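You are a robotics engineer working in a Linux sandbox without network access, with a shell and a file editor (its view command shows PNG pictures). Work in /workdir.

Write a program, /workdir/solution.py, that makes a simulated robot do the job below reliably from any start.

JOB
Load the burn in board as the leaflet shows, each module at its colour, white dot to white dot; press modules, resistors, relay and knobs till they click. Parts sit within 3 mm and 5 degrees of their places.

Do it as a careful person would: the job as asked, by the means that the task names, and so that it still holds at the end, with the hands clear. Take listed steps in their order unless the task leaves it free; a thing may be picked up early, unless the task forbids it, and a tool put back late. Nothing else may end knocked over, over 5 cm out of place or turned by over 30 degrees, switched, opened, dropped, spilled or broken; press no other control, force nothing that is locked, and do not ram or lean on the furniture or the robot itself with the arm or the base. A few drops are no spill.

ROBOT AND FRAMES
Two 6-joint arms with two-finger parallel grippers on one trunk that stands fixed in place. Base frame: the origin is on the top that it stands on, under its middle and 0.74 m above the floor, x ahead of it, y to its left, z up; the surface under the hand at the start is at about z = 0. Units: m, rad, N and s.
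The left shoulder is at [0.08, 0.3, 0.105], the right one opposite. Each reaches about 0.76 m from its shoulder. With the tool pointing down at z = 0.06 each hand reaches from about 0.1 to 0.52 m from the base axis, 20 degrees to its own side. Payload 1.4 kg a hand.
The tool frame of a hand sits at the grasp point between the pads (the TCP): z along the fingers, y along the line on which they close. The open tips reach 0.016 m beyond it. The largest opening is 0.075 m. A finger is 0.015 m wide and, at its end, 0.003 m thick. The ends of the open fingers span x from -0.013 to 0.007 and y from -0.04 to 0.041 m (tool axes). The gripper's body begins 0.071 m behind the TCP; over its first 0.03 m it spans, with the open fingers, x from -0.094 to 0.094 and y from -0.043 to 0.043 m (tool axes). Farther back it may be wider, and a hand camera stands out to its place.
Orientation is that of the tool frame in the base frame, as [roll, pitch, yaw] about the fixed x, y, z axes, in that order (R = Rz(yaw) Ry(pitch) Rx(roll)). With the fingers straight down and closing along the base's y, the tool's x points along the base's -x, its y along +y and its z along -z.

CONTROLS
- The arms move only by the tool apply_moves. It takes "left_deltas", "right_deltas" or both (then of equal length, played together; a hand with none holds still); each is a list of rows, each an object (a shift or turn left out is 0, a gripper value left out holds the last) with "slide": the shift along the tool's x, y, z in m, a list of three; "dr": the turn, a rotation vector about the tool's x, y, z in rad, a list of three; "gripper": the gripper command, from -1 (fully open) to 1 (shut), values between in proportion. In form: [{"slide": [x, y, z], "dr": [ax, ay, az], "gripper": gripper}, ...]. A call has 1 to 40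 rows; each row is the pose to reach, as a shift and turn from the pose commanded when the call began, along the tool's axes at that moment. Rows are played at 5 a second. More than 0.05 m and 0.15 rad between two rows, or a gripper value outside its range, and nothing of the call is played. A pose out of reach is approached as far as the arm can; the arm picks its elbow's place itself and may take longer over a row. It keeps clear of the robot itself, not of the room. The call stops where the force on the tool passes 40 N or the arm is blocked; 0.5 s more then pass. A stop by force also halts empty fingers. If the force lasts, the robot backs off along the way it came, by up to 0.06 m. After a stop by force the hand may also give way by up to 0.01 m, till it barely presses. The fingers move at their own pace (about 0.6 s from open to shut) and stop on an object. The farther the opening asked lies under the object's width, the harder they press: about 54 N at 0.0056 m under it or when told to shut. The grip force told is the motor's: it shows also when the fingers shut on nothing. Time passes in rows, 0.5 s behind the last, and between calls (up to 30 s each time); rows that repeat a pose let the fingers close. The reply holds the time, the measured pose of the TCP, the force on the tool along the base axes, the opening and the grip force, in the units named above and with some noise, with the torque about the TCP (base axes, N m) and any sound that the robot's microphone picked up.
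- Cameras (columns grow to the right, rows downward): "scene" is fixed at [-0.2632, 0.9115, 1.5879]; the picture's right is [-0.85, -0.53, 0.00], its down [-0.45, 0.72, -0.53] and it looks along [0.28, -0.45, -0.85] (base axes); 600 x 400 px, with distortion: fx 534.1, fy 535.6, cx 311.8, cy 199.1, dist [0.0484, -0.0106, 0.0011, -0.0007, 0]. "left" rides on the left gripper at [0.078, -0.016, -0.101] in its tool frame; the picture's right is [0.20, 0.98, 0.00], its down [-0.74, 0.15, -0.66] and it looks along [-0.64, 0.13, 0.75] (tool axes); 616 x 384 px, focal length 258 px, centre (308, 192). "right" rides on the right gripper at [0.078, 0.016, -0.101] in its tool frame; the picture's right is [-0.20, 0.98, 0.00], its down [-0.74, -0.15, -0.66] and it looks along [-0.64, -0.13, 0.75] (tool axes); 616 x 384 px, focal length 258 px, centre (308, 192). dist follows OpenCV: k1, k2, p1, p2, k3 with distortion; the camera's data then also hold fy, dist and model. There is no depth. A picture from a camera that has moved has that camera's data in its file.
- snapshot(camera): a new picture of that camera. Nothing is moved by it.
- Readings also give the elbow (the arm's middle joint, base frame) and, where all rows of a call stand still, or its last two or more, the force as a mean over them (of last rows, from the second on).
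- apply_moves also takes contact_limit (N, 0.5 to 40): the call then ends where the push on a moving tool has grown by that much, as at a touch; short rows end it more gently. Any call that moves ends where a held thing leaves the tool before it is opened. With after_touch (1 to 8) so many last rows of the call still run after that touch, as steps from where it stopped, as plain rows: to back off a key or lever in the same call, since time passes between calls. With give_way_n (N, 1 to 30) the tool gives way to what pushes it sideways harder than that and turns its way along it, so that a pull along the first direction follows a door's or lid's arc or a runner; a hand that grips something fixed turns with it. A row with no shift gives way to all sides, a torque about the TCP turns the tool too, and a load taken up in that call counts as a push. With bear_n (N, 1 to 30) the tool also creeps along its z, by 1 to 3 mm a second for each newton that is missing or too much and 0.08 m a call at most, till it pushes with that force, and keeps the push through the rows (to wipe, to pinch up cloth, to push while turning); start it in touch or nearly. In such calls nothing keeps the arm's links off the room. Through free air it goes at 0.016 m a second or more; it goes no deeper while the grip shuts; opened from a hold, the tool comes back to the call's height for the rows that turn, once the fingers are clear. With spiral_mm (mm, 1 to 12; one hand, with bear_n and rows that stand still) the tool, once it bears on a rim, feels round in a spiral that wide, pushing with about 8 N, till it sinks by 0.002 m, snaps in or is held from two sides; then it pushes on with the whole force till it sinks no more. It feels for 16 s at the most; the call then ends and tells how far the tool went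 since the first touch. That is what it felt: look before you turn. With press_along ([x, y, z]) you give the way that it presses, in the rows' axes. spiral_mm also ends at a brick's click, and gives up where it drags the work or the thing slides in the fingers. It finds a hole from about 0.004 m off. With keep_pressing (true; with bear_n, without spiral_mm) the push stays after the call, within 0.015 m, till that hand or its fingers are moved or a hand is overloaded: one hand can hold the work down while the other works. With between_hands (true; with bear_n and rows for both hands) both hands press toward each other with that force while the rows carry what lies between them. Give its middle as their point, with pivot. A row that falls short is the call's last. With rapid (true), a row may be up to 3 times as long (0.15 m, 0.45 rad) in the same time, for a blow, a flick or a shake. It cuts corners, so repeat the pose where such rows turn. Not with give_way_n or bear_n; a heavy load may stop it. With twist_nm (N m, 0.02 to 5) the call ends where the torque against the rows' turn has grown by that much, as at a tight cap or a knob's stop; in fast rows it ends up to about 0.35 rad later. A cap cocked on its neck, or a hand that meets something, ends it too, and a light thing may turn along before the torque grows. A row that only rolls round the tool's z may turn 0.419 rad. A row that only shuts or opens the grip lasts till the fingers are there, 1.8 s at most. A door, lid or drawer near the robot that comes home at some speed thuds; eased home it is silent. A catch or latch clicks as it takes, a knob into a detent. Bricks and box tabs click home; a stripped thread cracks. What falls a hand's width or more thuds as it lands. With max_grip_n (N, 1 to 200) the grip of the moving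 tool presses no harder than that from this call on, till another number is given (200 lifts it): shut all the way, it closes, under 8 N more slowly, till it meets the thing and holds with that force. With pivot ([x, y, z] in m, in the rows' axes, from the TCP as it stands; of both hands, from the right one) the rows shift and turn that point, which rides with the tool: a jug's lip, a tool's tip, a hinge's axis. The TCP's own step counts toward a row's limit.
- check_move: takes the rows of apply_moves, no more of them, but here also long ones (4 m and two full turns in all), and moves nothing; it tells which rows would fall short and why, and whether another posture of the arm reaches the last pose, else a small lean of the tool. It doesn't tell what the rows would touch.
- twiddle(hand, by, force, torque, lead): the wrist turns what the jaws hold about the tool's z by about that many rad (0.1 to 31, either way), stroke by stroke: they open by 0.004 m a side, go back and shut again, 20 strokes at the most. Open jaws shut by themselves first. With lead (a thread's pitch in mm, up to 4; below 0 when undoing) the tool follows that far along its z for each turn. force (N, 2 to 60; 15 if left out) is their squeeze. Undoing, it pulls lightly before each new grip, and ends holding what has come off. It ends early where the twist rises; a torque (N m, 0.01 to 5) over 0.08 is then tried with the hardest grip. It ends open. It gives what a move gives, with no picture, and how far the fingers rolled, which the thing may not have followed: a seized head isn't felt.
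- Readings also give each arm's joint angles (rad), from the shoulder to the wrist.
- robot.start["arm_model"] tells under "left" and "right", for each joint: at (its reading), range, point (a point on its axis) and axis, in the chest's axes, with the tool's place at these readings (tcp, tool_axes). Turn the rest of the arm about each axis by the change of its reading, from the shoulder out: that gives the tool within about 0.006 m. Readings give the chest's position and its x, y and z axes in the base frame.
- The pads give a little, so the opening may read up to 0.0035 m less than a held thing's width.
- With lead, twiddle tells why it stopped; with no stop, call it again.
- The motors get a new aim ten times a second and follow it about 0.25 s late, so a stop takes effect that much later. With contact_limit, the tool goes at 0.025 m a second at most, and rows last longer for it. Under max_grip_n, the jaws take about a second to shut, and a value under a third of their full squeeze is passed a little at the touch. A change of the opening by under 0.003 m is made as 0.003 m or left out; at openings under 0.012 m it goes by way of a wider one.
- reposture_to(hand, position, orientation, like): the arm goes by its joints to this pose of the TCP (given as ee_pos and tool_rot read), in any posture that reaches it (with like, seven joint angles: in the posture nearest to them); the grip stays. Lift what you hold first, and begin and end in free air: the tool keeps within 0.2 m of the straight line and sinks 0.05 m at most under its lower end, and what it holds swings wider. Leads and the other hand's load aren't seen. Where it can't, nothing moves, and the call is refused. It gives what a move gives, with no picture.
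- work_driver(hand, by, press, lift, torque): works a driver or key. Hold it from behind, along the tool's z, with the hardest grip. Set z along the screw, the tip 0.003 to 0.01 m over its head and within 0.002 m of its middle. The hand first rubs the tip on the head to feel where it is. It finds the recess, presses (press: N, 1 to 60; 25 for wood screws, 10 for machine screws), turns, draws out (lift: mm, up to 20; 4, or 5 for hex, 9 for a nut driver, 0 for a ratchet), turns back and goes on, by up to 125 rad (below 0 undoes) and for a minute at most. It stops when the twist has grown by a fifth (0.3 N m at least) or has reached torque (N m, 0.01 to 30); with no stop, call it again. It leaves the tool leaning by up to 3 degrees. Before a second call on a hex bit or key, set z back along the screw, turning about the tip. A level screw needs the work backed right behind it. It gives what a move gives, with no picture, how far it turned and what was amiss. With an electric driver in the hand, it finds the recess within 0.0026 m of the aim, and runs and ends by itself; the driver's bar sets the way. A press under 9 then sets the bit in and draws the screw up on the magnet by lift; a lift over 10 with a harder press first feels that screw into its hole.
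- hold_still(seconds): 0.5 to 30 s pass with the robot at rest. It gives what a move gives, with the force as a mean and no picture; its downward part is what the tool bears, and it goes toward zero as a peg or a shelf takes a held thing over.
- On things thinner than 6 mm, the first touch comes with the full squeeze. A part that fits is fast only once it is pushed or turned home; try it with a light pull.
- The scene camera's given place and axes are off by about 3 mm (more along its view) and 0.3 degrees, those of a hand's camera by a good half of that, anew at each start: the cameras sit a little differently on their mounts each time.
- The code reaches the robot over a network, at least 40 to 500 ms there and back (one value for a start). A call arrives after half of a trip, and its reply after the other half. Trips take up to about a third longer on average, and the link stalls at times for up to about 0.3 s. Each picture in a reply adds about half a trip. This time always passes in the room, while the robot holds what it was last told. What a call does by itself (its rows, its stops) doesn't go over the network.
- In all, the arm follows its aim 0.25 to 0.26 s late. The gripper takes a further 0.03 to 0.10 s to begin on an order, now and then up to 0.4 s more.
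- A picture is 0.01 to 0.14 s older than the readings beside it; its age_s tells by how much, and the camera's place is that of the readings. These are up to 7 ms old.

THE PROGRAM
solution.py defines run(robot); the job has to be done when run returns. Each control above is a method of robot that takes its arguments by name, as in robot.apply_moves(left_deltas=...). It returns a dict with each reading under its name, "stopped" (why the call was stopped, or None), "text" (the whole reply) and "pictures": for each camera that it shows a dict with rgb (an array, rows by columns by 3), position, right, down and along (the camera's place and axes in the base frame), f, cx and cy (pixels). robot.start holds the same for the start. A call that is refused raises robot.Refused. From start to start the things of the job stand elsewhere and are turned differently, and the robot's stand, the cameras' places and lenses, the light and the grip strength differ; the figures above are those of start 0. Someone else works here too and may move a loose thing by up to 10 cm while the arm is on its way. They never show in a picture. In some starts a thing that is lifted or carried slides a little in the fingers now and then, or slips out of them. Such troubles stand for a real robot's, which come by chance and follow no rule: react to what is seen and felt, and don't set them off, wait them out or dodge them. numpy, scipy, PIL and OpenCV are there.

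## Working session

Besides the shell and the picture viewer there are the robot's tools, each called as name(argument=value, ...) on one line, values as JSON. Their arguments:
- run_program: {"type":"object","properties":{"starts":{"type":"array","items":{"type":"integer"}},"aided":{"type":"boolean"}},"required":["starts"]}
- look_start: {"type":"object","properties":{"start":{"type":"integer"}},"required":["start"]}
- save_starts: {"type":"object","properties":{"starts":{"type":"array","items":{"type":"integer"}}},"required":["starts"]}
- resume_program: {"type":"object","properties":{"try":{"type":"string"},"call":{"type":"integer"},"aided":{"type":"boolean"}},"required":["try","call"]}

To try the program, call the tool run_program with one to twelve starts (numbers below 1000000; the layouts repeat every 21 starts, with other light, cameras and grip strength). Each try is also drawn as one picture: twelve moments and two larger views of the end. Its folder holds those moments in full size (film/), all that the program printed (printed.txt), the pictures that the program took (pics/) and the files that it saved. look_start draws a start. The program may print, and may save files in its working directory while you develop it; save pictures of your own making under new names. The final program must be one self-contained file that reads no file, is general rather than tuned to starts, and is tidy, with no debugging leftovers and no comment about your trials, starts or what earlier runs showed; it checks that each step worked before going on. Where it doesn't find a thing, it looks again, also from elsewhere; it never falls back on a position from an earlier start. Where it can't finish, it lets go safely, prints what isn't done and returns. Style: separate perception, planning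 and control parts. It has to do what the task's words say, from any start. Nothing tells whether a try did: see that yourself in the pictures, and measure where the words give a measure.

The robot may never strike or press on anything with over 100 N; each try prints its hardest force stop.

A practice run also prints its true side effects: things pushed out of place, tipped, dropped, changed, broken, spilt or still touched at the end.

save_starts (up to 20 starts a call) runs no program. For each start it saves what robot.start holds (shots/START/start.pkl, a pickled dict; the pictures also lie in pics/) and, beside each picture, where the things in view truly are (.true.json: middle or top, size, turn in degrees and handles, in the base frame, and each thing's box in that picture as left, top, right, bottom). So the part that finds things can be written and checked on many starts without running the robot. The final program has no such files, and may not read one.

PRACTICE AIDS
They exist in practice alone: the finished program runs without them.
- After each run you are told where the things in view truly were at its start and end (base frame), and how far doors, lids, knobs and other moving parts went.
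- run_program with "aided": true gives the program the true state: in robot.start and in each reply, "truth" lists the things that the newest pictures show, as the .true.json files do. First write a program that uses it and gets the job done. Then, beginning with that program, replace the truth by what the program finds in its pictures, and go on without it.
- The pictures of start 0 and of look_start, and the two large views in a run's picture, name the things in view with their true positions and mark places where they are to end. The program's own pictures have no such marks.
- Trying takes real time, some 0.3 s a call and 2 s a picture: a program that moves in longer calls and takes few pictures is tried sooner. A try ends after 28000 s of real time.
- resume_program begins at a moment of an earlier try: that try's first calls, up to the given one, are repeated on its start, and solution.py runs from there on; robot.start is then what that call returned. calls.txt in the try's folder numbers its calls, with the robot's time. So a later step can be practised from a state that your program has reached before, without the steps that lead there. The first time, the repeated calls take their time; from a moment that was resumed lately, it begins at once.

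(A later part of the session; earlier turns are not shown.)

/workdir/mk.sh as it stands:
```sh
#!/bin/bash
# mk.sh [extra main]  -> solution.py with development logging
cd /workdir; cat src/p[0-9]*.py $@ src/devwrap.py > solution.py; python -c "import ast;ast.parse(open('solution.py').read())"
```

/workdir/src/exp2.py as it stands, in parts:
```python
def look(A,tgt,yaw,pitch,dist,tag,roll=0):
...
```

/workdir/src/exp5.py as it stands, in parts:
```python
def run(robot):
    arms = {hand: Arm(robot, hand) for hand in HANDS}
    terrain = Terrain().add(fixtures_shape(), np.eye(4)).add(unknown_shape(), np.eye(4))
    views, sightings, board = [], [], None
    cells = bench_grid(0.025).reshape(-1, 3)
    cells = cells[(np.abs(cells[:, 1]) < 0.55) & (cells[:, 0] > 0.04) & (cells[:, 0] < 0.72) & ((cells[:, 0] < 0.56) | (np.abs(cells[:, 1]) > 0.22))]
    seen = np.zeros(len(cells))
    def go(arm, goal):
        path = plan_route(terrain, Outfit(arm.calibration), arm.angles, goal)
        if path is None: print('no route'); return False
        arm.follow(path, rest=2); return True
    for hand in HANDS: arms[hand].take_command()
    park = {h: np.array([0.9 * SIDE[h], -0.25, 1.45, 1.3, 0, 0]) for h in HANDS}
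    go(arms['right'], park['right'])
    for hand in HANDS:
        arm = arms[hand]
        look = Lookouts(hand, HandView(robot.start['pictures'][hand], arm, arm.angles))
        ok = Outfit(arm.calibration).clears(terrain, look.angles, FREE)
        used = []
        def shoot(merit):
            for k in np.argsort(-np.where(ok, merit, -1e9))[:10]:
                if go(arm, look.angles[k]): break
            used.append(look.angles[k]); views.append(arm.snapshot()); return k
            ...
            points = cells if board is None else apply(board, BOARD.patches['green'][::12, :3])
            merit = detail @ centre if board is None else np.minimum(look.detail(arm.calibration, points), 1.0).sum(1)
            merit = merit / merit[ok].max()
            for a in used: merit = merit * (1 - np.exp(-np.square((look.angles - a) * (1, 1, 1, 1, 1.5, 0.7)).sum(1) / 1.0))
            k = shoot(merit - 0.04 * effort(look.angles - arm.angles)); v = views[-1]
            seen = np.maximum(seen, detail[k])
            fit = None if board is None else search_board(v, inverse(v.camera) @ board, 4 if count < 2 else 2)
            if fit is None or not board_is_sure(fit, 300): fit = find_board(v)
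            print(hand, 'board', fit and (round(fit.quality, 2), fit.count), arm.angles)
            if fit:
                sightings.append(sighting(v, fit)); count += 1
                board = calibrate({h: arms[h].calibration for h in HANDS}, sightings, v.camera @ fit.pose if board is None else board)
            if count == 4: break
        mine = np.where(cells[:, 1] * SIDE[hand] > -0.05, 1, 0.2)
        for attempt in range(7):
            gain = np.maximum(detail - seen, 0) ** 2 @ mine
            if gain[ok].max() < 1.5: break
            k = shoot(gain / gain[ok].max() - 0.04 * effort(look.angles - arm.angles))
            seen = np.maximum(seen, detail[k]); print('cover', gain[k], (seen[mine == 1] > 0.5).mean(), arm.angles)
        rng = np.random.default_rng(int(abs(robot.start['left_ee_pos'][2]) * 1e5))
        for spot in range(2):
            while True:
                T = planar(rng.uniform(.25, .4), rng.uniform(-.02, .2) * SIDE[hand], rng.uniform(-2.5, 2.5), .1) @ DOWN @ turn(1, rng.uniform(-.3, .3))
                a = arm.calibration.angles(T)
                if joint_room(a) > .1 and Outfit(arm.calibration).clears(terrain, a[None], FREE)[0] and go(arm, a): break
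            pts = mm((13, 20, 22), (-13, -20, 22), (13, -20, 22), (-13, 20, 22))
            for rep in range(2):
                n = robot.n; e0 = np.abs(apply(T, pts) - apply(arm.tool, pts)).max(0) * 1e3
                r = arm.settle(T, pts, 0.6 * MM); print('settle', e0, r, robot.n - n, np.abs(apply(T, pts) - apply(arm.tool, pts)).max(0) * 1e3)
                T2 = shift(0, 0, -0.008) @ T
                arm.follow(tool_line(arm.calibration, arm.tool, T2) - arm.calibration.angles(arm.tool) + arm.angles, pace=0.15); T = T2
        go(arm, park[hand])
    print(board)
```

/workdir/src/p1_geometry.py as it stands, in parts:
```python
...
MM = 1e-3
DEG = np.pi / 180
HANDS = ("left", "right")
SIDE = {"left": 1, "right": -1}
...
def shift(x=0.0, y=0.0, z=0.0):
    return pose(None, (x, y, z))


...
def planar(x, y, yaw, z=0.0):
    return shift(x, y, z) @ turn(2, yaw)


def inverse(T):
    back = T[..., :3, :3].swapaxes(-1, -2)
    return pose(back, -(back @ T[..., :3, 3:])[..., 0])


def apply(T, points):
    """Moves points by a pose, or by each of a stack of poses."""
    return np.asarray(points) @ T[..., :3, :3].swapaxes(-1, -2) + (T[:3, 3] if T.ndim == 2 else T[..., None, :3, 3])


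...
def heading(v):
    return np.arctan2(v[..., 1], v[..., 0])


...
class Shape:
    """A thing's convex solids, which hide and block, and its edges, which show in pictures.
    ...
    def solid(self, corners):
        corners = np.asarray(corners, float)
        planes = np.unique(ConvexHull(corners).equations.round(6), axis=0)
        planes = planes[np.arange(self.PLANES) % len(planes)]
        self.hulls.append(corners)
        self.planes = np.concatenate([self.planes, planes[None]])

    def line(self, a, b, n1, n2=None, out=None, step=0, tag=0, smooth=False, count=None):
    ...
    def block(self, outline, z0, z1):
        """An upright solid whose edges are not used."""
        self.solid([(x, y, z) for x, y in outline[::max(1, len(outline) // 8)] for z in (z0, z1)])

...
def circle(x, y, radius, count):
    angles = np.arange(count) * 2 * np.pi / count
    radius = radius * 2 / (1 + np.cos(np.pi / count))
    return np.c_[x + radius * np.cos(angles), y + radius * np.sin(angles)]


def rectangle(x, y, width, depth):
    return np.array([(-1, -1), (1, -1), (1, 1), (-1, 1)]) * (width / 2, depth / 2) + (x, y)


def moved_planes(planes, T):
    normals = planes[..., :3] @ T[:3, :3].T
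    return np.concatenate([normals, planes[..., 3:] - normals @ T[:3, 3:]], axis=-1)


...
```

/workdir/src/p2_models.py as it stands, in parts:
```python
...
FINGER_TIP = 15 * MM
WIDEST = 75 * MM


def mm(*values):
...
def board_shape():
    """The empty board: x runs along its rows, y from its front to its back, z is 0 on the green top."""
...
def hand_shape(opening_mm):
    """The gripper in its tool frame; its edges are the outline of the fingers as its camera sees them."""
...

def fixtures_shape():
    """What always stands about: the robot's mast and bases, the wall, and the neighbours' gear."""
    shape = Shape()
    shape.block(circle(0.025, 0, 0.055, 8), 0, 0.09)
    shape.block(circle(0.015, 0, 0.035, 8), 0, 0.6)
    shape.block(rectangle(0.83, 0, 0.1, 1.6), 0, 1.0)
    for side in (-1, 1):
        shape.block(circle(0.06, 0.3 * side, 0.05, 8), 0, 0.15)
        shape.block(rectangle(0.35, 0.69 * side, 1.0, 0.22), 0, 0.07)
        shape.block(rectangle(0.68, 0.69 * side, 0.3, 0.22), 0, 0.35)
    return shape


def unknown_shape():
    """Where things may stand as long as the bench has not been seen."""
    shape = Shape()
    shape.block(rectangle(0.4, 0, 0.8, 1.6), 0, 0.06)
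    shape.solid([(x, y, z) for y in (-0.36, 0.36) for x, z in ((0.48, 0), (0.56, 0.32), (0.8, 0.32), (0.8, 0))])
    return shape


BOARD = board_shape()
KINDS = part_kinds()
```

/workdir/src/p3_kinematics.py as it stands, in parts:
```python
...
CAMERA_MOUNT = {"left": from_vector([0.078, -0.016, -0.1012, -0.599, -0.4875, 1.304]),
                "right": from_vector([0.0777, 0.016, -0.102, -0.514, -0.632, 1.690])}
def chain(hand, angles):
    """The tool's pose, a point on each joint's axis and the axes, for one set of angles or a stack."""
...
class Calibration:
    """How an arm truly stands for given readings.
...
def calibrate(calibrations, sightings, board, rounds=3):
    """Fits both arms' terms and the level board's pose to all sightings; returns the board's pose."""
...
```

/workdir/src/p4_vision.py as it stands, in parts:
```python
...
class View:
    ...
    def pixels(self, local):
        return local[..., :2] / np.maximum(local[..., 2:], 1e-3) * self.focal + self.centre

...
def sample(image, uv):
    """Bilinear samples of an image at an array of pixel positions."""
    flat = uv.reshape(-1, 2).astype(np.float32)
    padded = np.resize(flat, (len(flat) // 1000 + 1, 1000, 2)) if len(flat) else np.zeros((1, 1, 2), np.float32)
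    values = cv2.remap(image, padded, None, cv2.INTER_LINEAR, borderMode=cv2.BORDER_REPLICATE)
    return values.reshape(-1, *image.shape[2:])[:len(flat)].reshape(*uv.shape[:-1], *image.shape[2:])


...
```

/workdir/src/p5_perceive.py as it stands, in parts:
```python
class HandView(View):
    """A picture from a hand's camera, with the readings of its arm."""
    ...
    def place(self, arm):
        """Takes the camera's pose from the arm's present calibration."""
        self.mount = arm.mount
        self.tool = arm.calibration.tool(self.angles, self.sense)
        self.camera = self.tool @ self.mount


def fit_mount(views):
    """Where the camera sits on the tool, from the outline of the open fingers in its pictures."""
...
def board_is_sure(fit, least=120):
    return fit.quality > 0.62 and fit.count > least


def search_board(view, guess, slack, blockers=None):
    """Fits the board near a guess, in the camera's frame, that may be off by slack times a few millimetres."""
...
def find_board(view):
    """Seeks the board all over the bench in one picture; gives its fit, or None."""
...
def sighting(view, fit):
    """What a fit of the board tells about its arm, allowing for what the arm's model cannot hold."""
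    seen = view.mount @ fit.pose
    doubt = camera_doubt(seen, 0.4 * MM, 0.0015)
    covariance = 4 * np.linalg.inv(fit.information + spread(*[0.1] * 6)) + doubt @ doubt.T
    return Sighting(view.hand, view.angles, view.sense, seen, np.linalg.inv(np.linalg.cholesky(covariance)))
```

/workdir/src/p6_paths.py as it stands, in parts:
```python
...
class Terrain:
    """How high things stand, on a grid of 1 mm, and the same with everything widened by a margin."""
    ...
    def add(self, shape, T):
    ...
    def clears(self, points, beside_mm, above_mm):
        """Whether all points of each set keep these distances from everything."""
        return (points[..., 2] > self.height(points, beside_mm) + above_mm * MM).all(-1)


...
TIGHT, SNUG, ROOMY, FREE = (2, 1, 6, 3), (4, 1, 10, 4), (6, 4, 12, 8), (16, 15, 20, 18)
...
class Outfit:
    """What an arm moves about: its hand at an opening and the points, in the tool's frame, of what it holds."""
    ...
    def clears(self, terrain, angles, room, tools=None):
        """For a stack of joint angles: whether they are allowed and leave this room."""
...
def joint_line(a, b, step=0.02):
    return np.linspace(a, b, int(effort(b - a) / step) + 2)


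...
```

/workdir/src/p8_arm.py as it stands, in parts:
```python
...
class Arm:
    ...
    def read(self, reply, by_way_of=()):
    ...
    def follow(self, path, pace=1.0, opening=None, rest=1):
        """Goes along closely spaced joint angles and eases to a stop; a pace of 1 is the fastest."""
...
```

View /workdir/runs/009_start25/film.png

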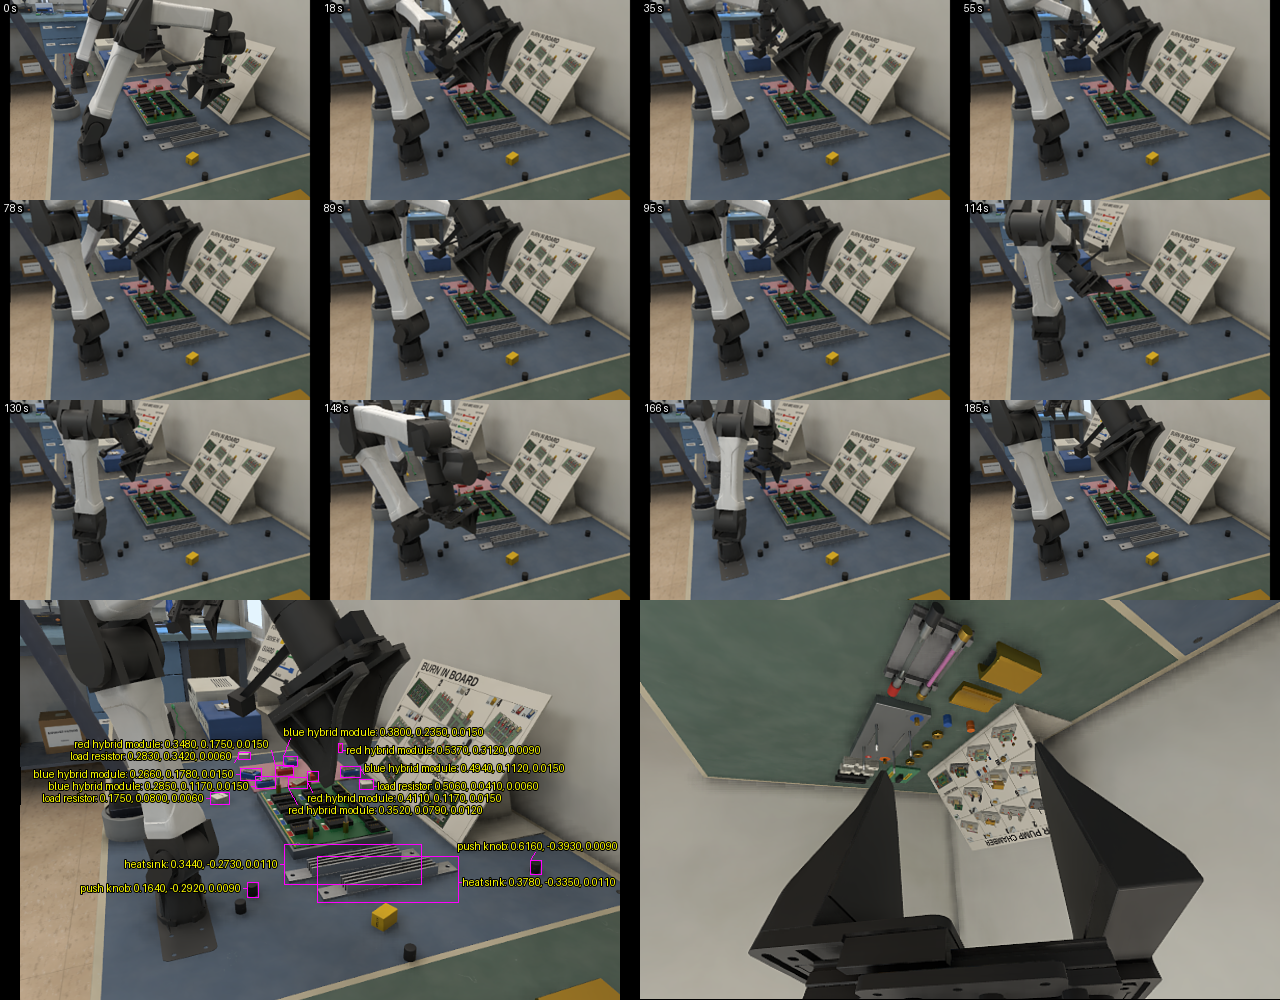

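```bash
cd /workdir; cat >> src/dev.py <<'EOF'
import os,types
def loadlog(run):
    return pickle.load(open(glob.glob(f'/workdir/runs/{run}/log.pkl')[0],'rb'))
def decode(p): return dict(p,rgb=cv2.imdecode(p['rgb'],1))
def logviews(run,L=None):
    L=L or loadlog(run);calls={e['n']:e for e in L['log'] if e['kind']=='call'};out=[]
    arms={h:types.SimpleNamespace(hand=h,calibration=Calibration(h),mount=CAMERA_MOUNT[h]) for h in HANDS}
    for e in L['log']:
        if e['kind']=='view':
            a=arms[e['hand']];a.opening=e['opening'];a.sense=e['sense'];a.mount=e['mount'];a.calibration.terms=e['terms']
            r=calls[e['n']]['reply'];v=HandView(decode(r['pictures'][e['hand']]),a,e['angles']);v.n=e['n'];v.truth=r.get('truth');out.append(v)
    return L,arms,out
EOF
cat > tmp/a.py <<'EOF'
import sys;sys.path.insert(0,'/workdir/src')
from dev import *
for run in ['008_start0','009_start28']:
    L,arms,vs=logviews(run)
    names={}
    for v in vs:
        for t in v.truth: names[t['name'],tuple(np.round(t.get('middle',t.get('top',[0])),2))]=t
    for k,t in names.items():
        if not any(w in k[0] for w in ('module','resistor','knob')): print(t)
EOF
python tmp/a.py
```

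```text
{'name': 'heat sink', 'centre': [0.442, -0.337, 0.011], 'size': [0.236, 0.03, 0.021], 'yaw': -89.0, 'tilt': 0, 'foot_top_z': [0.0, 0.021]}
{'name': 'heat sink', 'centre': [0.403, -0.365, 0.011], 'size': [0.236, 0.03, 0.021], 'yaw': -175.0, 'tilt': 0, 'foot_top_z': [0.0, 0.021]}
```

```bash
cd /workdir; cat >> src/dev.py <<'EOF'
def alltruth(L):
    T={}
    for r in [L['start']]+[e['reply'] for e in L['log'] if e['kind']=='call']:
        for t in r.get('truth') or []: T[t['name'],tuple(np.round(t['centre'],3))]=t
    return list(T.values())
def surveyed(run):
    "views with the final calibration and the board's pose"
    f=f'/workdir/tmp/sv_{run}.pkl';L,arms,vs=logviews(run)
    if not os.path.exists(f):
        for h in HANDS:
            own=[v for v in vs if v.hand==h]
            if own: arms[h].mount=fit_mount(own[:5])
        ss=[];board=None
        for v in vs:
            mount=arms[v.hand].mount;v.place(arms[v.hand]);v.own_solids=moved_planes(hand_shape(75).planes,inverse(mount))
            fit=None if board is None else search_board(v,inverse(v.camera)@board,3)
            if (fit is None or not board_is_sure(fit,300)) and sum(s.hand==v.hand for s in ss)<3: fit=find_board(v)
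            if fit and board_is_sure(fit,300):
                ss.append(sighting(v,fit));board=calibrate({h:arms[h].calibration for h in HANDS},ss,v.camera@fit.pose if board is None else board)
        pickle.dump((board,{h:(arms[h].mount,arms[h].calibration.terms) for h in HANDS},len(ss)),open(f,'wb'))
    board,c,n=pickle.load(open(f,'rb'))
    for h in HANDS: arms[h].mount,arms[h].calibration.terms=c[h]
    for v in vs: v.place(arms[v.hand])
    return L,arms,vs,board
def ortho(vs,x0=-.05,x1=.85,y0=-.8,y1=.8,cell=.001,z=0,F=np.eye(4)):
    x,y=np.mgrid[x1:x0:-cell,y1:y0:-cell];g=apply(F,np.stack([x,y,0*x+z],-1));best=np.zeros(x.shape);im=np.zeros(x.shape+(3,))
    for v in vs:
        l=apply(inverse(v.camera),g);uv=v.pixels(l);w=sample(v.free,uv)*(l[...,2]>.03)*v.camera[2,3]/np.linalg.norm(l,axis=-1)**2.5
        m=w>best;im[m]=sample(v.rgb,uv)[m];best[m]=w[m]
    return im[...,::-1].astype(np.uint8).copy()
RUNS=[os.path.basename(p) for p in sorted(glob.glob('/workdir/runs/00[89]_*')+glob.glob('/workdir/runs/010_*'))]
EOF
cat > tmp/a.py <<'EOF'
import sys;sys.path.insert(0,'/workdir/src')
from dev import *
for run in RUNS:
    L,arms,vs,board=surveyed(run)
    T=alltruth(L)
    print(run,board[:2,3],round(heading(board[:3,0])/DEG,1),len(T),set(t['name'] for t in T if not any(w in t['name'] for w in('module','resistor','knob','sink','relay'))))
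    F=planar(board[0,3]-.35,board[1,3],0)
    cv2.imwrite(f'tmp/o_{run}.png',ortho(vs,F=F))
EOF
time python tmp/a.py
```

```text
008_start0 [0.3481 0.0596] -92.0 17 set()
008_start5 [0.3393 0.0217] -89.8 16 set()
009_start22 [ 0.3447 -0.0428] -92.5 18 set()
009_start23 [ 0.3406 -0.0228] -88.5 18 set()
009_start24 [0.3481 0.076 ] -88.8 16 set()
009_start25 [ 0.3411 -0.086 ] -90.9 18 set()
009_start27 [ 0.3502 -0.0354] -90.8 18 set()
009_start28 [ 0.2426 -0.0825] -90.9 17 set()
009_start29 [ 0.3373 -0.0293] -89.6 19 set()
009_start30 [ 0.3624 -0.0273] -90.0 16 set()
009_start31 [0.3543 0.0695] -89.8 18 set()
real	3m19.846s
user	3m10.884s
sys	0m10.371s
```

```bash
cd /workdir; python - <<'EOF'
import cv2,numpy as np
ims=[]
for r in ['008_start0','009_start25','009_start31']:
    im=cv2.imread(f'tmp/o_{r}.png')
    for x in np.arange(0,.85,.1):
        cv2.line(im,(0,int((.85-x)*1000)),(1600,int((.85-x)*1000)),(0,255,255),1);cv2.putText(im,'%.1f'%x,(0,int((.85-x)*1000)),0,.7,(0,255,255),2)
    for y in np.arange(-.7,.8,.1):
        cv2.line(im,(int((.8-y)*1000),0),(int((.8-y)*1000),900),(0,255,255),1);cv2.putText(im,'%.1f'%y,(int((.8-y)*1000),890),0,.7,(0,255,255),2)
    ims.append(cv2.resize(im,None,fx=.7,fy=.7,interpolation=cv2.INTER_AREA))
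cv2.imwrite('tmp/a.png',np.vstack(ims[:2]))
EOF
```

```text
(no output)
```

View /workdir/tmp/a.png

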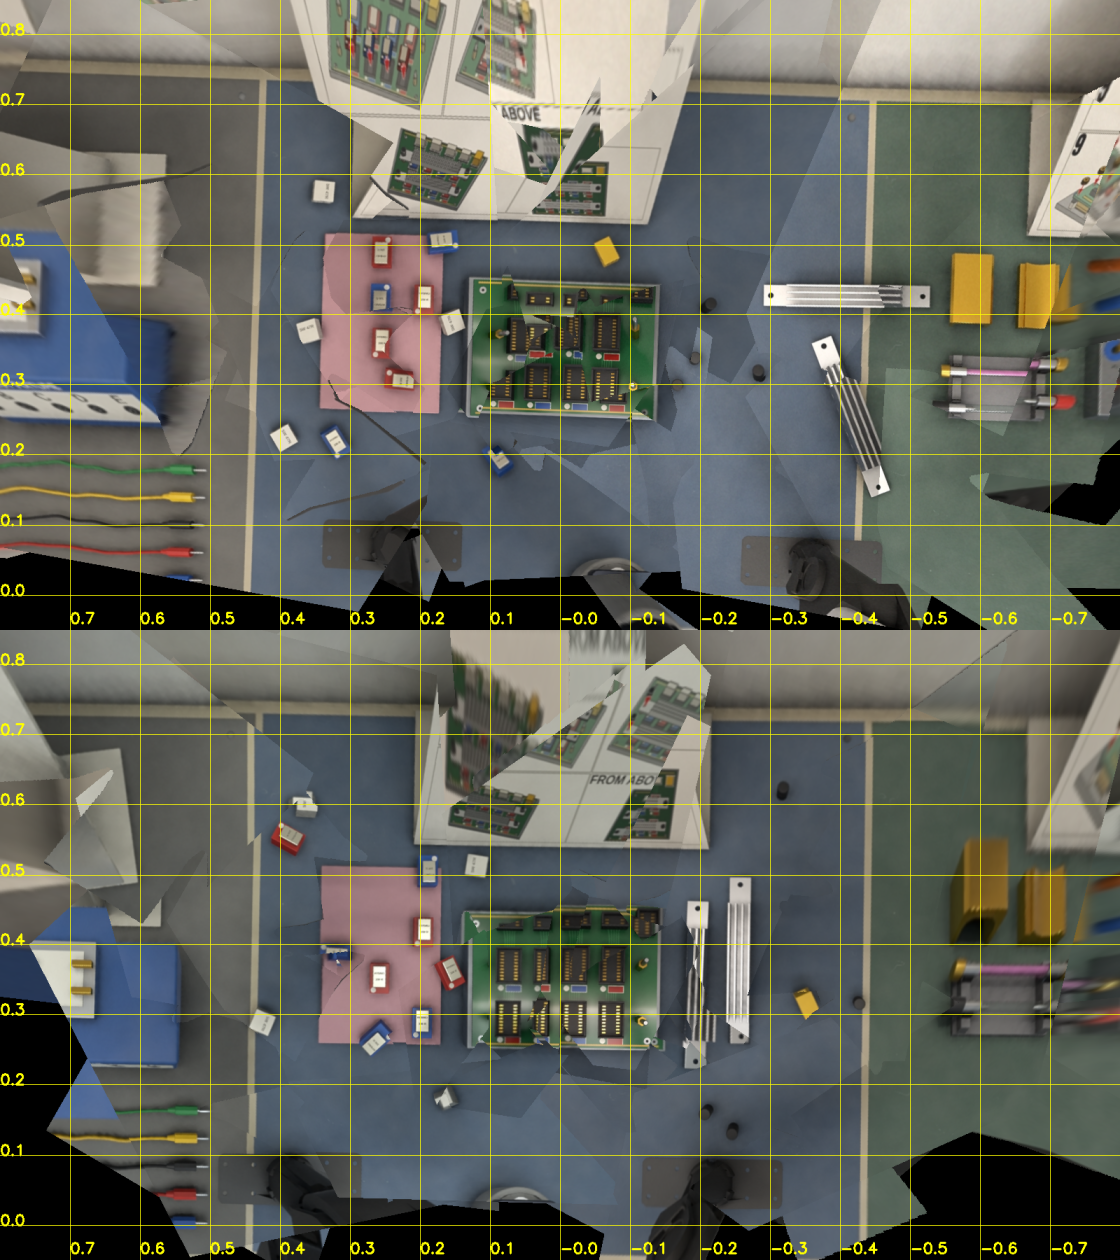

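```bash
cd /workdir; python - <<'EOF'
import re
s=open('src/p2_models.py').read()
a=s.index('def fixtures_shape');b=s.index('BOARD = board_shape()')
s=s[:a]+'''def stand_shape():
    """The robot's own mast and bases."""
    shape = Shape()
    shape.block(circle(0.015, 0, 0.055, 8), 0, 0.09)
    shape.block(circle(0.01, 0, 0.035, 8), 0, 0.6)
    for side in (-1, 1):
        shape.block(circle(0.06, 0.3 * side, 0.045, 8), 0, 0.15)
        shape.block(rectangle(0.06, 0.3 * side, 0.08, 0.205), 0, 0.004)
    return shape


def surroundings_shape(slack=0.0):
    """The wall and the neighbours' gear, from the middle of the bench; slack is how well that is known."""
    shape = Shape()
    shape.block(rectangle(BENCH_BACK + 0.2 - slack, 0, 0.4, 2), 0, 1.0)
    for side in (-1, 1):
        shape.block(rectangle(0, (BENCH_SIDE + 0.25 - slack) * side, 1.2, 0.5), 0, 0.085)
        shape.block(rectangle(0.3 - slack, (BENCH_SIDE + 0.26 - slack) * side, 0.5, 0.5), 0, 0.4)
    return shape


def unseen_shape(slack=0.0):
    """Where parts and the leaflet may stand as long as they have not been found."""
    shape = Shape()
    shape.block(rectangle(0, 0, 1.2, 1.6), 0, 0.06)
    shape.solid([(x - slack, y, z) for y in (-0.32 - slack, 0.32 + slack)
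                 for x, z in ((0.16, 0), (0.25, 0.32), (0.5, 0.32), (0.5, 0))])
    return shape


'''+s[b:]
s=s.replace('WIDEST = 75 * MM\n','WIDEST = 75 * MM\nBENCH_BACK, BENCH_SIDE = 0.37, 0.51\n')
open('src/p2_models.py','w').write(s)
s=open('src/exp5.py').read()
s=s.replace("terrain = Terrain().add(fixtures_shape(), np.eye(4)).add(unknown_shape(), np.eye(4))","""def ground(T, slack): return Terrain().add(stand_shape(), np.eye(4)).add(surroundings_shape(slack), T).add(unseen_shape(slack), T)
    terrain = ground(shift(0.34), 0.1)""")
s=s.replace("np.array([0.9 * SIDE[h], -0.25, 1.45, 1.3, 0, 0])","np.array([0.35 * SIDE[h], -0.65, 2.15, 1.35, 0, 0])")
s=s.replace("    go(arms['right'], park['right'])\n","    for h in HANDS: arms[h].follow(joint_line(arms[h].angles, park[h]))\n")
s=s.replace("            print(hand, 'board', fit and (round(fit.quality, 2), fit.count), arm.angles)\n","            print(fit and round(fit.quality, 2), end=' ')\n")
s=s.replace("            if count == 4: break\n","                terrain = ground(shift(*board[:2, 3]), 0); ok = Outfit(arm.calibration).clears(terrain, look.angles, FREE)\n            if count == 4: break\n")
s=s.replace("; print('cover', gain[k], (seen[mine == 1] > 0.5).mean(), arm.angles)","")
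s=s.replace("; print('settle', e0, r, robot.n - n, np.abs(apply(T, pts) - apply(arm.tool, pts)).max(0) * 1e3)","")
s=s.replace("    print(board)","    print(board[:2, 3])").replace("rng.uniform(.25, .4)","rng.uniform(.22, .35)")
open('src/exp5.py','w').write(s)
EOF
./mk.sh src/exp5.py; python src/fake.py | tail -3; python - <<'EOF'
import sys;sys.path.insert(0,'/workdir/src')
from dev import *
for a in joint_line(np.array([0,.43,1.33,1.38,0,0]),np.array([.35,-.65,2.15,1.35,0,0]),.3): print(chain('left',a)[0][:3,3],chain('left',a)[1][[2,3]].ravel())
EOF
```

```text
TypeError: 'NoneType' object is not subscriptable

calls 122 pictures 27 sim 215.3 cpu 24
[0.3983 0.3    0.1174] [0.1901 0.3    0.345  0.442  0.3    0.3578]
[0.364  0.3178 0.1423] [0.1452 0.305  0.3608 0.3959 0.3196 0.3845]
[0.3263 0.3312 0.1595] [0.0982 0.3045 0.3684 0.3464 0.3336 0.403 ]
[0.2872 0.3402 0.1687] [0.0512 0.2984 0.3674 0.2955 0.3416 0.4128]
[0.2486 0.3448 0.1698] [0.006  0.2872 0.358  0.2453 0.344  0.4141]
[0.2122 0.3457 0.1633] [-0.0354  0.2714  0.3404  0.1976  0.3413  0.4071]
[0.1796 0.3437 0.1495] [-0.0713  0.2521  0.3152  0.1543  0.3344  0.3923]Traceback (most recent call last):
  File "/workdir/src/fake.py", line 22, in <module>
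    import os;os.chdir('/workdir/tmp');G={'__name__':'__main__'};exec(compile(open('/workdir/solution.py').read(),'solution.py','exec'),G);G['run'](Fake(G))
                                                                                                                                           ~~~~~~~~^^^^^^^^^
  File "solution.py", line 1281, in run
    try: _run(_R)
         ~~~~^^^^
  File "solution.py", line 1240, in run
    print(board[:2, 3])
          ~~~~~^^^^^^^
TypeError: 'NoneType' object is not subscriptable
```

run_program(starts=[28,32,33,34,35,36,37,38,39,40], aided=true)

```text
start 28: the program ran to its end; ended at 235 s after 97 calls; force stops 0; side effects: none; picture: runs/010_start28/film.png
truly, at the start (base frame, m): heat sink middle [0.297, -0.299, 0.011], turned 0.0 degrees; heat sink middle [0.403, -0.365, 0.011], turned -175.0 degrees; red hybrid module middle [0.248, 0.175, 0.015], turned -90.0 degrees; blue hybrid module middle [0.183, 0.086, 0.014], turned -126.0 degrees; blue hybrid module middle [0.297, 0.133, 0.015], turned -173.0 degrees; red hybrid module middle [0.261, 0.074, 0.009], turned -91.0 degrees; blue hybrid module middle [0.387, -0.017, 0.009], turned -45.0 degrees; red hybrid module middle [0.401, 0.186, 0.015], turned 82.0 degrees; blue hybrid module middle [0.185, 0.175, 0.015], turned -90.0 degrees; red hybrid module middle [0.248, 0.117, 0.015], turned -90.0 degrees; load resistor middle [0.337, 0.33, 0.006], turned -7.0 degrees; load resistor middle [0.394, 0.049, 0.006], turned -140.0 degrees; load resistor middle [0.136, 0.145, 0.009], turned 115.0 degrees; load resistor middle [0.082, 0.044, 0.006], turned -74.0 degrees; push knob middle [0.38, -0.464, 0.009], turned 12.0 degrees; push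 knob middle [0.397, -0.229, 0.009], turned 56.0 degrees
truly, at the end (base frame, m): heat sink middle [0.297, -0.299, 0.011], turned 0.0 degrees; heat sink middle [0.403, -0.365, 0.011], turned -175.0 degrees; red hybrid module middle [0.248, 0.175, 0.015], turned -90.0 degrees; blue hybrid module middle [0.183, 0.086, 0.014], turned -126.0 degrees; blue hybrid module middle [0.297, 0.133, 0.015], turned -173.0 degrees; red hybrid module middle [0.261, 0.074, 0.009], turned -91.0 degrees; blue hybrid module middle [0.387, -0.017, 0.009], turned -45.0 degrees; red hybrid module middle [0.401, 0.186, 0.015], turned 82.0 degrees; blue hybrid module middle [0.185, 0.175, 0.015], turned -90.0 degrees; red hybrid module middle [0.248, 0.117, 0.015], turned -90.0 degrees; load resistor middle [0.394, 0.049, 0.006], turned -140.0 degrees; load resistor middle [0.136, 0.145, 0.009], turned 115.0 degrees; load resistor middle [0.082, 0.044, 0.006], turned -74.0 degrees; push knob middle [0.38, -0.464, 0.009], turned 12.0 degrees; push knob middle [0.397, -0.229, 0.009], turned 56.0 degrees; push knob middle [0.306, -0.434, 0.009], turned -177.0 degrees
0.81 0.79 0.84 0.85 0.77 0.74 0.73 0.79 [ 0.25 -0.08]
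calls 97 pictures 20 sim 235.1 cpu 9

start 32: the program ran to its end; ended at 172 s after 95 calls; force stops 0; side effects: none; picture: runs/010_start32/film.png
truly, at the start (base frame, m): heat sink middle [0.186, -0.157, 0.011], turned -69.0 degrees; heat sink middle [0.291, -0.361, 0.011], turned 168.0 degrees; red hybrid module middle [0.348, 0.225, 0.015], turned -90.0 degrees; blue hybrid module middle [0.189, 0.179, 0.009], turned -148.0 degrees; blue hybrid module middle [0.429, 0.229, 0.015], turned -3.0 degrees; red hybrid module middle [0.441, 0.156, 0.015], turned -126.0 degrees; blue hybrid module middle [0.499, 0.108, 0.009], turned -11.0 degrees; red hybrid module middle [0.5, 0.203, 0.015], turned 10.0 degrees; blue hybrid module middle [0.294, 0.296, 0.015], turned 37.0 degrees; red hybrid module middle [0.348, 0.167, 0.015], turned -90.0 degrees; load resistor middle [0.185, 0.107, 0.006], turned 40.0 degrees; load resistor middle [0.424, 0.349, 0.006], turned -68.0 degrees; load resistor middle [0.553, 0.331, 0.006], turned 157.0 degrees; load resistor middle [0.469, -0.037, 0.006], turned -110.0 degrees; push knob middle [0.334, -0.286, 0.009], turned -152.0 degrees; push knob middle [0.541, -0.287, 0.009], turned 137.0 degrees
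truly, at the end (base frame, m): heat sink middle [0.186, -0.157, 0.011], turned -69.0 degrees; heat sink middle [0.291, -0.361, 0.011], turned 168.0 degrees; blue hybrid module middle [0.189, 0.179, 0.009], turned -148.0 degrees; blue hybrid module middle [0.429, 0.229, 0.015], turned -3.0 degrees; red hybrid module middle [0.348, 0.167, 0.015], turned -90.0 degrees; load resistor middle [0.185, 0.107, 0.006], turned 40.0 degrees; load resistor middle [0.424, 0.349, 0.006], turned -68.0 degrees; load resistor middle [0.553, 0.331, 0.006], turned 157.0 degrees; load resistor middle [0.469, -0.037, 0.006], turned -110.0 degrees; push knob middle [0.334, -0.286, 0.009], turned -152.0 degrees; push knob middle [0.541, -0.287, 0.009], turned 137.0 degrees; push knob middle [0.461, -0.325, 0.009], turned -134.0 degrees; push knob middle [0.363, -0.442, 0.009], turned 53.0 degrees; relay middle [0.461, -0.244, 0.011], turned 145.0 degrees; green banana plug middle [0.156, 0.493, 0.006], turned 0.0 degrees; yellow banana plug middle [0.118, 0.493, 0.006], turned 0.0 degrees
0.88 0.9 0.84 0.87 0.72 0.79 0.62 0.76 [ 0.35 -0.02]
calls 95 pictures 20 sim 171.6 cpu 11

start 33: the program ran to its end; ended at 187 s after 75 calls; force stops 0; side effects: none; picture: runs/010_start33/film.png
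truly, at the start (base frame, m): heat sink middle [0.474, -0.205, 0.011], turned -100.0 degrees; heat sink middle [0.213, -0.319, 0.011], turned 95.0 degrees; red hybrid module middle [0.357, 0.225, 0.015], turned 98.0 degrees; blue hybrid module middle [0.187, 0.038, 0.009], turned -85.0 degrees; blue hybrid module middle [0.411, 0.175, 0.015], turned 90.0 degrees; red hybrid module middle [0.411, 0.117, 0.015], turned -90.0 degrees; blue hybrid module middle [0.471, 0.076, 0.012], turned -27.0 degrees; red hybrid module middle [0.519, 0.169, 0.012], turned -65.0 degrees; blue hybrid module middle [0.155, 0.097, 0.009], turned -151.0 degrees; red hybrid module middle [0.307, 0.126, 0.015], turned 158.0 degrees; load resistor middle [0.193, 0.177, 0.006], turned -12.0 degrees; load resistor middle [0.467, -0.046, 0.006], turned 121.0 degrees; load resistor middle [0.41, 0.263, 0.011], turned 121.0 degrees; push knob middle [0.413, -0.346, 0.009], turned -60.0 degrees; push knob middle [0.313, -0.368, 0.009], turned 18.0 degrees; push knob middle [0.366, -0.274, 0.009], turned 126.0 degrees
truly, at the end (base frame, m): heat sink middle [0.474, -0.205, 0.011], turned -100.0 degrees; heat sink middle [0.213, -0.319, 0.011], turned 95.0 degrees; red hybrid module middle [0.357, 0.225, 0.015], turned 98.0 degrees; blue hybrid module middle [0.471, 0.076, 0.012], turned -27.0 degrees; load resistor middle [0.193, 0.177, 0.006], turned -12.0 degrees; load resistor middle [0.284, 0.23, 0.012], turned -29.0 degrees; load resistor middle [0.467, -0.046, 0.006], turned 121.0 degrees; load resistor middle [0.41, 0.263, 0.011], turned 121.0 degrees; push knob middle [0.413, -0.346, 0.009], turned -60.0 degrees; push knob middle [0.313, -0.368, 0.009], turned 18.0 degrees; push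 knob middle [0.366, -0.274, 0.009], turned 126.0 degrees; push knob middle [0.319, -0.29, 0.009], turned -177.0 degrees; relay middle [0.377, -0.5, 0.011], turned 89.0 degrees; green banana plug middle [0.156, 0.443, 0.006], turned 0.0 degrees; yellow banana plug middle [0.118, 0.443, 0.006], turned 0.0 degrees; test fixture middle [0.288, 0.572, 0.046], turned -90.0 degrees
0.85 0.9 0.81 0.89 no route
no route
0.84 0.89 0.89 0.82 [ 0.34 -0.07]
calls 75 pictures 20 sim 186.6 cpu 10

start 34: the program ran to its end; ended at 189 s after 91 calls; force stops 0; side effects: none; picture: runs/010_start34/film.png
truly, at the start (base frame, m): heat sink middle [0.38, -0.255, 0.011], turned -2.0 degrees; heat sink middle [0.552, -0.389, 0.011], turned 94.0 degrees; red hybrid module middle [0.314, 0.261, 0.015], turned 123.0 degrees; blue hybrid module middle [0.143, 0.004, 0.009], turned 66.0 degrees; blue hybrid module middle [0.378, 0.306, 0.015], turned 112.0 degrees; red hybrid module middle [0.473, 0.166, 0.009], turned -8.0 degrees; blue hybrid module middle [0.498, 0.237, 0.015], turned 9.0 degrees; red hybrid module middle [0.463, 0.279, 0.015], turned 101.0 degrees; blue hybrid module middle [0.164, 0.135, 0.009], turned -57.0 degrees; red hybrid module middle [0.302, 0.155, 0.013], turned 140.0 degrees; load resistor middle [0.645, 0.226, 0.006], turned 0.0 degrees; load resistor middle [0.084, 0.121, 0.006], turned 104.0 degrees; load resistor middle [0.559, 0.288, 0.006], turned 165.0 degrees; load resistor middle [0.352, 0.212, 0.012], turned 70.0 degrees; push knob middle [0.395, -0.323, 0.009], turned 52.0 degrees; push knob middle [0.201, -0.177, 0.009], turned 143.0 degrees
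truly, at the end (base frame, m): heat sink middle [0.38, -0.255, 0.011], turned -2.0 degrees; heat sink middle [0.552, -0.389, 0.011], turned 94.0 degrees; red hybrid module middle [0.314, 0.261, 0.015], turned 123.0 degrees; blue hybrid module middle [0.143, 0.004, 0.009], turned 66.0 degrees; blue hybrid module middle [0.378, 0.306, 0.015], turned 112.0 degrees; red hybrid module middle [0.473, 0.166, 0.009], turned -8.0 degrees; blue hybrid module middle [0.498, 0.237, 0.015], turned 9.0 degrees; red hybrid module middle [0.463, 0.279, 0.015], turned 101.0 degrees; blue hybrid module middle [0.164, 0.135, 0.009], turned -57.0 degrees; red hybrid module middle [0.302, 0.155, 0.013], turned 140.0 degrees; load resistor middle [0.084, 0.121, 0.006], turned 104.0 degrees; load resistor middle [0.559, 0.288, 0.006], turned 165.0 degrees; load resistor middle [0.352, 0.212, 0.012], turned 70.0 degrees; push knob middle [0.395, -0.323, 0.009], turned 52.0 degrees; push knob middle [0.321, -0.396, 0.009], turned -105.0 degrees; push knob middle [0.3, -0.457, 0.009], turned 28.0 degrees
0.85 0.75 0.82 0.88 0.8 0.86 0.85 0.75 [ 0.34 -0.04]
calls 91 pictures 20 sim 189.2 cpu 12

start 35: the program ran to its end; ended at 179 s after 75 calls; force stops 0; side effects: none; picture: runs/010_start35/film.png
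truly, at the start (base frame, m): heat sink middle [0.384, -0.213, 0.011], turned 0.0 degrees; heat sink middle [0.357, -0.316, 0.011], turned -8.0 degrees; red hybrid module middle [0.348, 0.225, 0.015], turned -90.0 degrees; blue hybrid module middle [0.285, 0.167, 0.015], turned -90.0 degrees; blue hybrid module middle [0.411, 0.225, 0.015], turned 90.0 degrees; red hybrid module middle [0.411, 0.167, 0.015], turned -90.0 degrees; blue hybrid module middle [0.467, 0.179, 0.015], turned -90.0 degrees; red hybrid module middle [0.668, 0.262, 0.009], turned 108.0 degrees; blue hybrid module middle [0.285, 0.225, 0.015], turned -90.0 degrees; red hybrid module middle [0.348, 0.167, 0.015], turned -90.0 degrees; load resistor middle [0.189, 0.069, 0.006], turned 103.0 degrees; load resistor middle [0.528, 0.361, 0.006], turned -39.0 degrees; load resistor middle [0.369, 0.369, 0.006], turned -28.0 degrees; load resistor middle [0.486, 0.096, 0.006], turned -167.0 degrees; push knob middle [0.207, -0.37, 0.009], turned 76.0 degrees; push knob middle [0.19, -0.159, 0.009], turned 63.0 degrees
truly, at the end (base frame, m): heat sink middle [0.384, -0.213, 0.011], turned 0.0 degrees; heat sink middle [0.357, -0.316, 0.011], turned -8.0 degrees; red hybrid module middle [0.348, 0.225, 0.015], turned -90.0 degrees; blue hybrid module middle [0.285, 0.167, 0.015], turned -90.0 degrees; blue hybrid module middle [0.411, 0.225, 0.015], turned 90.0 degrees; red hybrid module middle [0.411, 0.167, 0.015], turned -90.0 degrees; blue hybrid module middle [0.467, 0.179, 0.015], turned -90.0 degrees; red hybrid module middle [0.668, 0.262, 0.009], turned 108.0 degrees; blue hybrid module middle [0.285, 0.225, 0.015], turned -90.0 degrees; red hybrid module middle [0.348, 0.167, 0.015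], turned -90.0 degrees; load resistor middle [0.189, 0.069, 0.006], turned 103.0 degrees; load resistor middle [0.528, 0.361, 0.006], turned -39.0 degrees; load resistor middle [0.369, 0.369, 0.006], turned -28.0 degrees; load resistor middle [0.486, 0.096, 0.006], turned -167.0 degrees; push knob middle [0.207, -0.37, 0.009], turned 76.0 degrees; push knob middle [0.455, -0.38, 0.009], turned 5.0 degrees
0.79 0.85 0.73 0.77 0.85 0.76 0.79 0.7 [ 0.35 -0.04]
calls 75 pictures 20 sim 178.5 cpu 10

start 36: the simulator could not run this start; take another

start 37: the program ran to its end; ended at 204 s after 89 calls; force stops 0; side effects: none; picture: runs/010_start37/film.png
truly, at the start (base frame, m): heat sink middle [0.332, -0.258, 0.011], turned 5.0 degrees; heat sink middle [0.37, -0.369, 0.011], turned 3.0 degrees; red hybrid module middle [0.298, 0.175, 0.015], turned -90.0 degrees; blue hybrid module middle [0.091, 0.031, 0.009], turned -36.0 degrees; blue hybrid module middle [0.361, 0.175, 0.015], turned 90.0 degrees; red hybrid module middle [0.361, 0.117, 0.015], turned -90.0 degrees; blue hybrid module middle [0.431, 0.042, 0.009], turned 96.0 degrees; red hybrid module middle [0.424, 0.175, 0.015], turned 90.0 degrees; blue hybrid module middle [0.066, 0.148, 0.009], turned -138.0 degrees; red hybrid module middle [0.298, 0.117, 0.015], turned -90.0 degrees; load resistor middle [0.312, 0.267, 0.01], turned -1.0 degrees; load resistor middle [0.427, -0.019, 0.006], turned -83.0 degrees; load resistor middle [0.437, -0.068, 0.006], turned -157.0 degrees; load resistor middle [0.13, -0.072, 0.006], turned 100.0 degrees; push knob middle [0.132, -0.144, 0.009], turned -12.0 degrees; push knob middle [0.267, -0.452, 0.009], turned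 56.0 degrees
truly, at the end (base frame, m): heat sink middle [0.332, -0.258, 0.011], turned 5.0 degrees; heat sink middle [0.37, -0.369, 0.011], turned 3.0 degrees; red hybrid module middle [0.298, 0.175, 0.015], turned -90.0 degrees; blue hybrid module middle [0.091, 0.031, 0.009], turned -36.0 degrees; blue hybrid module middle [0.361, 0.175, 0.015], turned 90.0 degrees; red hybrid module middle [0.361, 0.117, 0.015], turned -90.0 degrees; blue hybrid module middle [0.431, 0.042, 0.009], turned 96.0 degrees; red hybrid module middle [0.424, 0.175, 0.015], turned 90.0 degrees; blue hybrid module middle [0.066, 0.148, 0.009], turned -138.0 degrees; red hybrid module middle [0.298, 0.117, 0.015], turned -90.0 degrees; load resistor middle [0.312, 0.267, 0.01], turned -1.0 degrees; load resistor middle [0.427, -0.019, 0.006], turned -83.0 degrees; load resistor middle [0.437, -0.068, 0.006], turned -157.0 degrees; load resistor middle [0.13, -0.072, 0.006], turned 100.0 degrees; push knob middle [0.132, -0.144, 0.009], turned -12.0 degrees; push knob middle [0.267, -0.452, 0.009], turned 56.0 degrees
0.85 0.88 0.84 0.85 0.91 0.89 0.85 0.89 [ 0.3  -0.09]
calls 89 pictures 21 sim 204.1 cpu 9

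start 38: the program ran to its end; ended at 204 s after 71 calls; force stops 0; side effects: none; picture: runs/010_start38/film.png
truly, at the start (base frame, m): heat sink middle [0.34, -0.198, 0.011], turned -8.0 degrees; heat sink middle [0.264, -0.295, 0.011], turned -1.0 degrees; red hybrid module middle [0.423, 0.367, 0.009], turned 22.0 degrees; blue hybrid module middle [0.285, 0.167, 0.015], turned -90.0 degrees; blue hybrid module middle [0.411, 0.225, 0.015], turned 90.0 degrees; red hybrid module middle [0.411, 0.167, 0.015], turned -90.0 degrees; blue hybrid module middle [0.482, 0.144, 0.015], turned -148.0 degrees; red hybrid module middle [0.498, 0.21, 0.015], turned 7.0 degrees; blue hybrid module middle [0.264, 0.237, 0.015], turned -1.0 degrees; red hybrid module middle [0.348, 0.167, 0.015], turned -90.0 degrees; load resistor middle [0.63, 0.272, 0.006], turned -3.0 degrees; load resistor middle [0.593, 0.216, 0.006], turned -155.0 degrees; load resistor middle [0.152, 0.029, 0.006], turned 150.0 degrees; load resistor middle [0.176, 0.382, 0.006], turned -170.0 degrees; push knob middle [0.449, -0.387, 0.009], turned 108.0 degrees; push knob middle [0.172, -0.02, 0.009], turned 173.0 degrees
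truly, at the end (base frame, m): heat sink middle [0.34, -0.198, 0.011], turned -8.0 degrees; heat sink middle [0.264, -0.295, 0.011], turned -1.0 degrees; red hybrid module middle [0.423, 0.367, 0.009], turned 22.0 degrees; blue hybrid module middle [0.285, 0.167, 0.015], turned -90.0 degrees; blue hybrid module middle [0.411, 0.225, 0.015], turned 90.0 degrees; red hybrid module middle [0.411, 0.167, 0.015], turned -90.0 degrees; blue hybrid module middle [0.482, 0.144, 0.015], turned -148.0 degrees; red hybrid module middle [0.498, 0.21, 0.015], turned 7.0 degrees; blue hybrid module middle [0.264, 0.237, 0.015], turned -1.0 degrees; red hybrid module middle [0.348, 0.167, 0.015], turned -90.0 degrees; load resistor middle [0.63, 0.272, 0.006], turned -3.0 degrees; load resistor middle [0.593, 0.216, 0.006], turned -155.0 degrees; load resistor middle [0.152, 0.029, 0.006], turned 150.0 degrees; push knob middle [0.449, -0.387, 0.009], turned 108.0 degrees; push knob middle [0.172, -0.02, 0.009], turned 173.0 degrees; push knob middle [0.213, -0.443, 0.009], turned -155.0 degrees
0.85 0.89 0.81 0.88 0.85 0.79 0.83 0.79 [ 0.34 -0.04]
calls 71 pictures 20 sim 203.6 cpu 8

start 39: the program ran to its end; ended at 219 s after 92 calls; force stops 0; side effects: none; picture: runs/010_start39/film.png
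truly, at the start (base frame, m): heat sink middle [0.356, -0.225, 0.011], turned -1.0 degrees; heat sink middle [0.189, -0.447, 0.011], turned -179.0 degrees; red hybrid module middle [0.392, 0.282, 0.015], turned 52.0 degrees; blue hybrid module middle [0.208, 0.006, 0.009], turned -106.0 degrees; blue hybrid module middle [0.411, 0.225, 0.015], turned 90.0 degrees; red hybrid module middle [0.411, 0.167, 0.015], turned -90.0 degrees; blue hybrid module middle [0.469, 0.134, 0.013], turned 177.0 degrees; red hybrid module middle [0.661, 0.235, 0.009], turned -123.0 degrees; blue hybrid module middle [0.2, 0.151, 0.009], turned 175.0 degrees; red hybrid module middle [0.348, 0.167, 0.015], turned -90.0 degrees; load resistor middle [0.38, 0.369, 0.006], turned 86.0 degrees; load resistor middle [0.496, 0.074, 0.006], turned -68.0 degrees; load resistor middle [0.598, 0.281, 0.006], turned -132.0 degrees; load resistor middle [0.345, 0.221, 0.012], turned 135.0 degrees; push knob middle [0.481, -0.337, 0.009], turned 13.0 degrees; push knob middle [0.324, -0.374, 0.009], turned -45.0 degrees
truly, at the end (base frame, m): heat sink middle [0.356, -0.225, 0.011], turned -1.0 degrees; heat sink middle [0.189, -0.447, 0.011], turned -179.0 degrees; red hybrid module middle [0.392, 0.282, 0.015], turned 52.0 degrees; blue hybrid module middle [0.208, 0.006, 0.009], turned -106.0 degrees; blue hybrid module middle [0.411, 0.225, 0.015], turned 90.0 degrees; red hybrid module middle [0.411, 0.167, 0.015], turned -90.0 degrees; blue hybrid module middle [0.469, 0.134, 0.013], turned 177.0 degrees; blue hybrid module middle [0.2, 0.151, 0.009], turned 175.0 degrees; red hybrid module middle [0.348, 0.167, 0.015], turned -90.0 degrees; load resistor middle [0.38, 0.369, 0.006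], turned 86.0 degrees; load resistor middle [0.496, 0.074, 0.006], turned -68.0 degrees; load resistor middle [0.598, 0.281, 0.006], turned -132.0 degrees; load resistor middle [0.345, 0.221, 0.012], turned 135.0 degrees; push knob middle [0.481, -0.337, 0.009], turned 13.0 degrees; push knob middle [0.324, -0.374, 0.009], turned -45.0 degrees; push knob middle [0.471, -0.031, 0.009], turned -30.0 degrees
0.83 0.87 0.76 0.8 0.74 0.82 0.64 0.77 [ 0.34 -0.02]
calls 92 pictures 19 sim 219.2 cpu 10

start 40: the program ran to its end; ended at 190 s after 78 calls; force stops 0; side effects: none; picture: runs/010_start40/film.png
truly, at the start (base frame, m): heat sink middle [0.379, -0.259, 0.011], turned -6.0 degrees; heat sink middle [0.176, -0.375, 0.011], turned 73.0 degrees; red hybrid module middle [0.348, 0.225, 0.015], turned -90.0 degrees; blue hybrid module middle [0.188, 0.032, 0.009], turned -169.0 degrees; blue hybrid module middle [0.411, 0.225, 0.015], turned 90.0 degrees; red hybrid module middle [0.427, 0.175, 0.015], turned 64.0 degrees; blue hybrid module middle [0.494, 0.105, 0.009], turned 146.0 degrees; red hybrid module middle [0.474, 0.225, 0.015], turned 90.0 degrees; blue hybrid module middle [0.25, 0.227, 0.014], turned 144.0 degrees; red hybrid module middle [0.348, 0.167, 0.015], turned -90.0 degrees; load resistor middle [0.419, 0.369, 0.006], turned 110.0 degrees; load resistor middle [0.417, 0.272, 0.012], turned 89.0 degrees; load resistor middle [0.503, 0.386, 0.006], turned 94.0 degrees; load resistor middle [0.497, -0.009, 0.006], turned 10.0 degrees; push knob middle [0.269, -0.363, 0.009], turned 109.0 degrees; push knob middle [0.346, -0.452, 0.009], turned 117.0 degrees
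truly, at the end (base frame, m): heat sink middle [0.379, -0.259, 0.011], turned -6.0 degrees; heat sink middle [0.176, -0.375, 0.011], turned 73.0 degrees; red hybrid module middle [0.348, 0.225, 0.015], turned -90.0 degrees; blue hybrid module middle [0.188, 0.032, 0.009], turned -169.0 degrees; blue hybrid module middle [0.411, 0.225, 0.015], turned 90.0 degrees; red hybrid module middle [0.427, 0.175, 0.015], turned 64.0 degrees; blue hybrid module middle [0.494, 0.105, 0.009], turned 146.0 degrees; red hybrid module middle [0.474, 0.225, 0.015], turned 90.0 degrees; blue hybrid module middle [0.25, 0.227, 0.014], turned 144.0 degrees; red hybrid module middle [0.348, 0.167, 0.015], turned -90.0 degrees; load resistor middle [0.419, 0.369, 0.006], turned 110.0 degrees; load resistor middle [0.417, 0.272, 0.012], turned 89.0 degrees; load resistor middle [0.503, 0.386, 0.006], turned 94.0 degrees; load resistor middle [0.497, -0.009, 0.006], turned 10.0 degrees; push knob middle [0.269, -0.363, 0.009], turned 109.0 degrees; push knob middle [0.346, -0.452, 0.009], turned 117.0 degrees
0.85 0.89 0.76 0.88 0.9 0.84 0.88 0.8 [ 0.35 -0.04]
calls 78 pictures 20 sim 189.9 cpu 9
```

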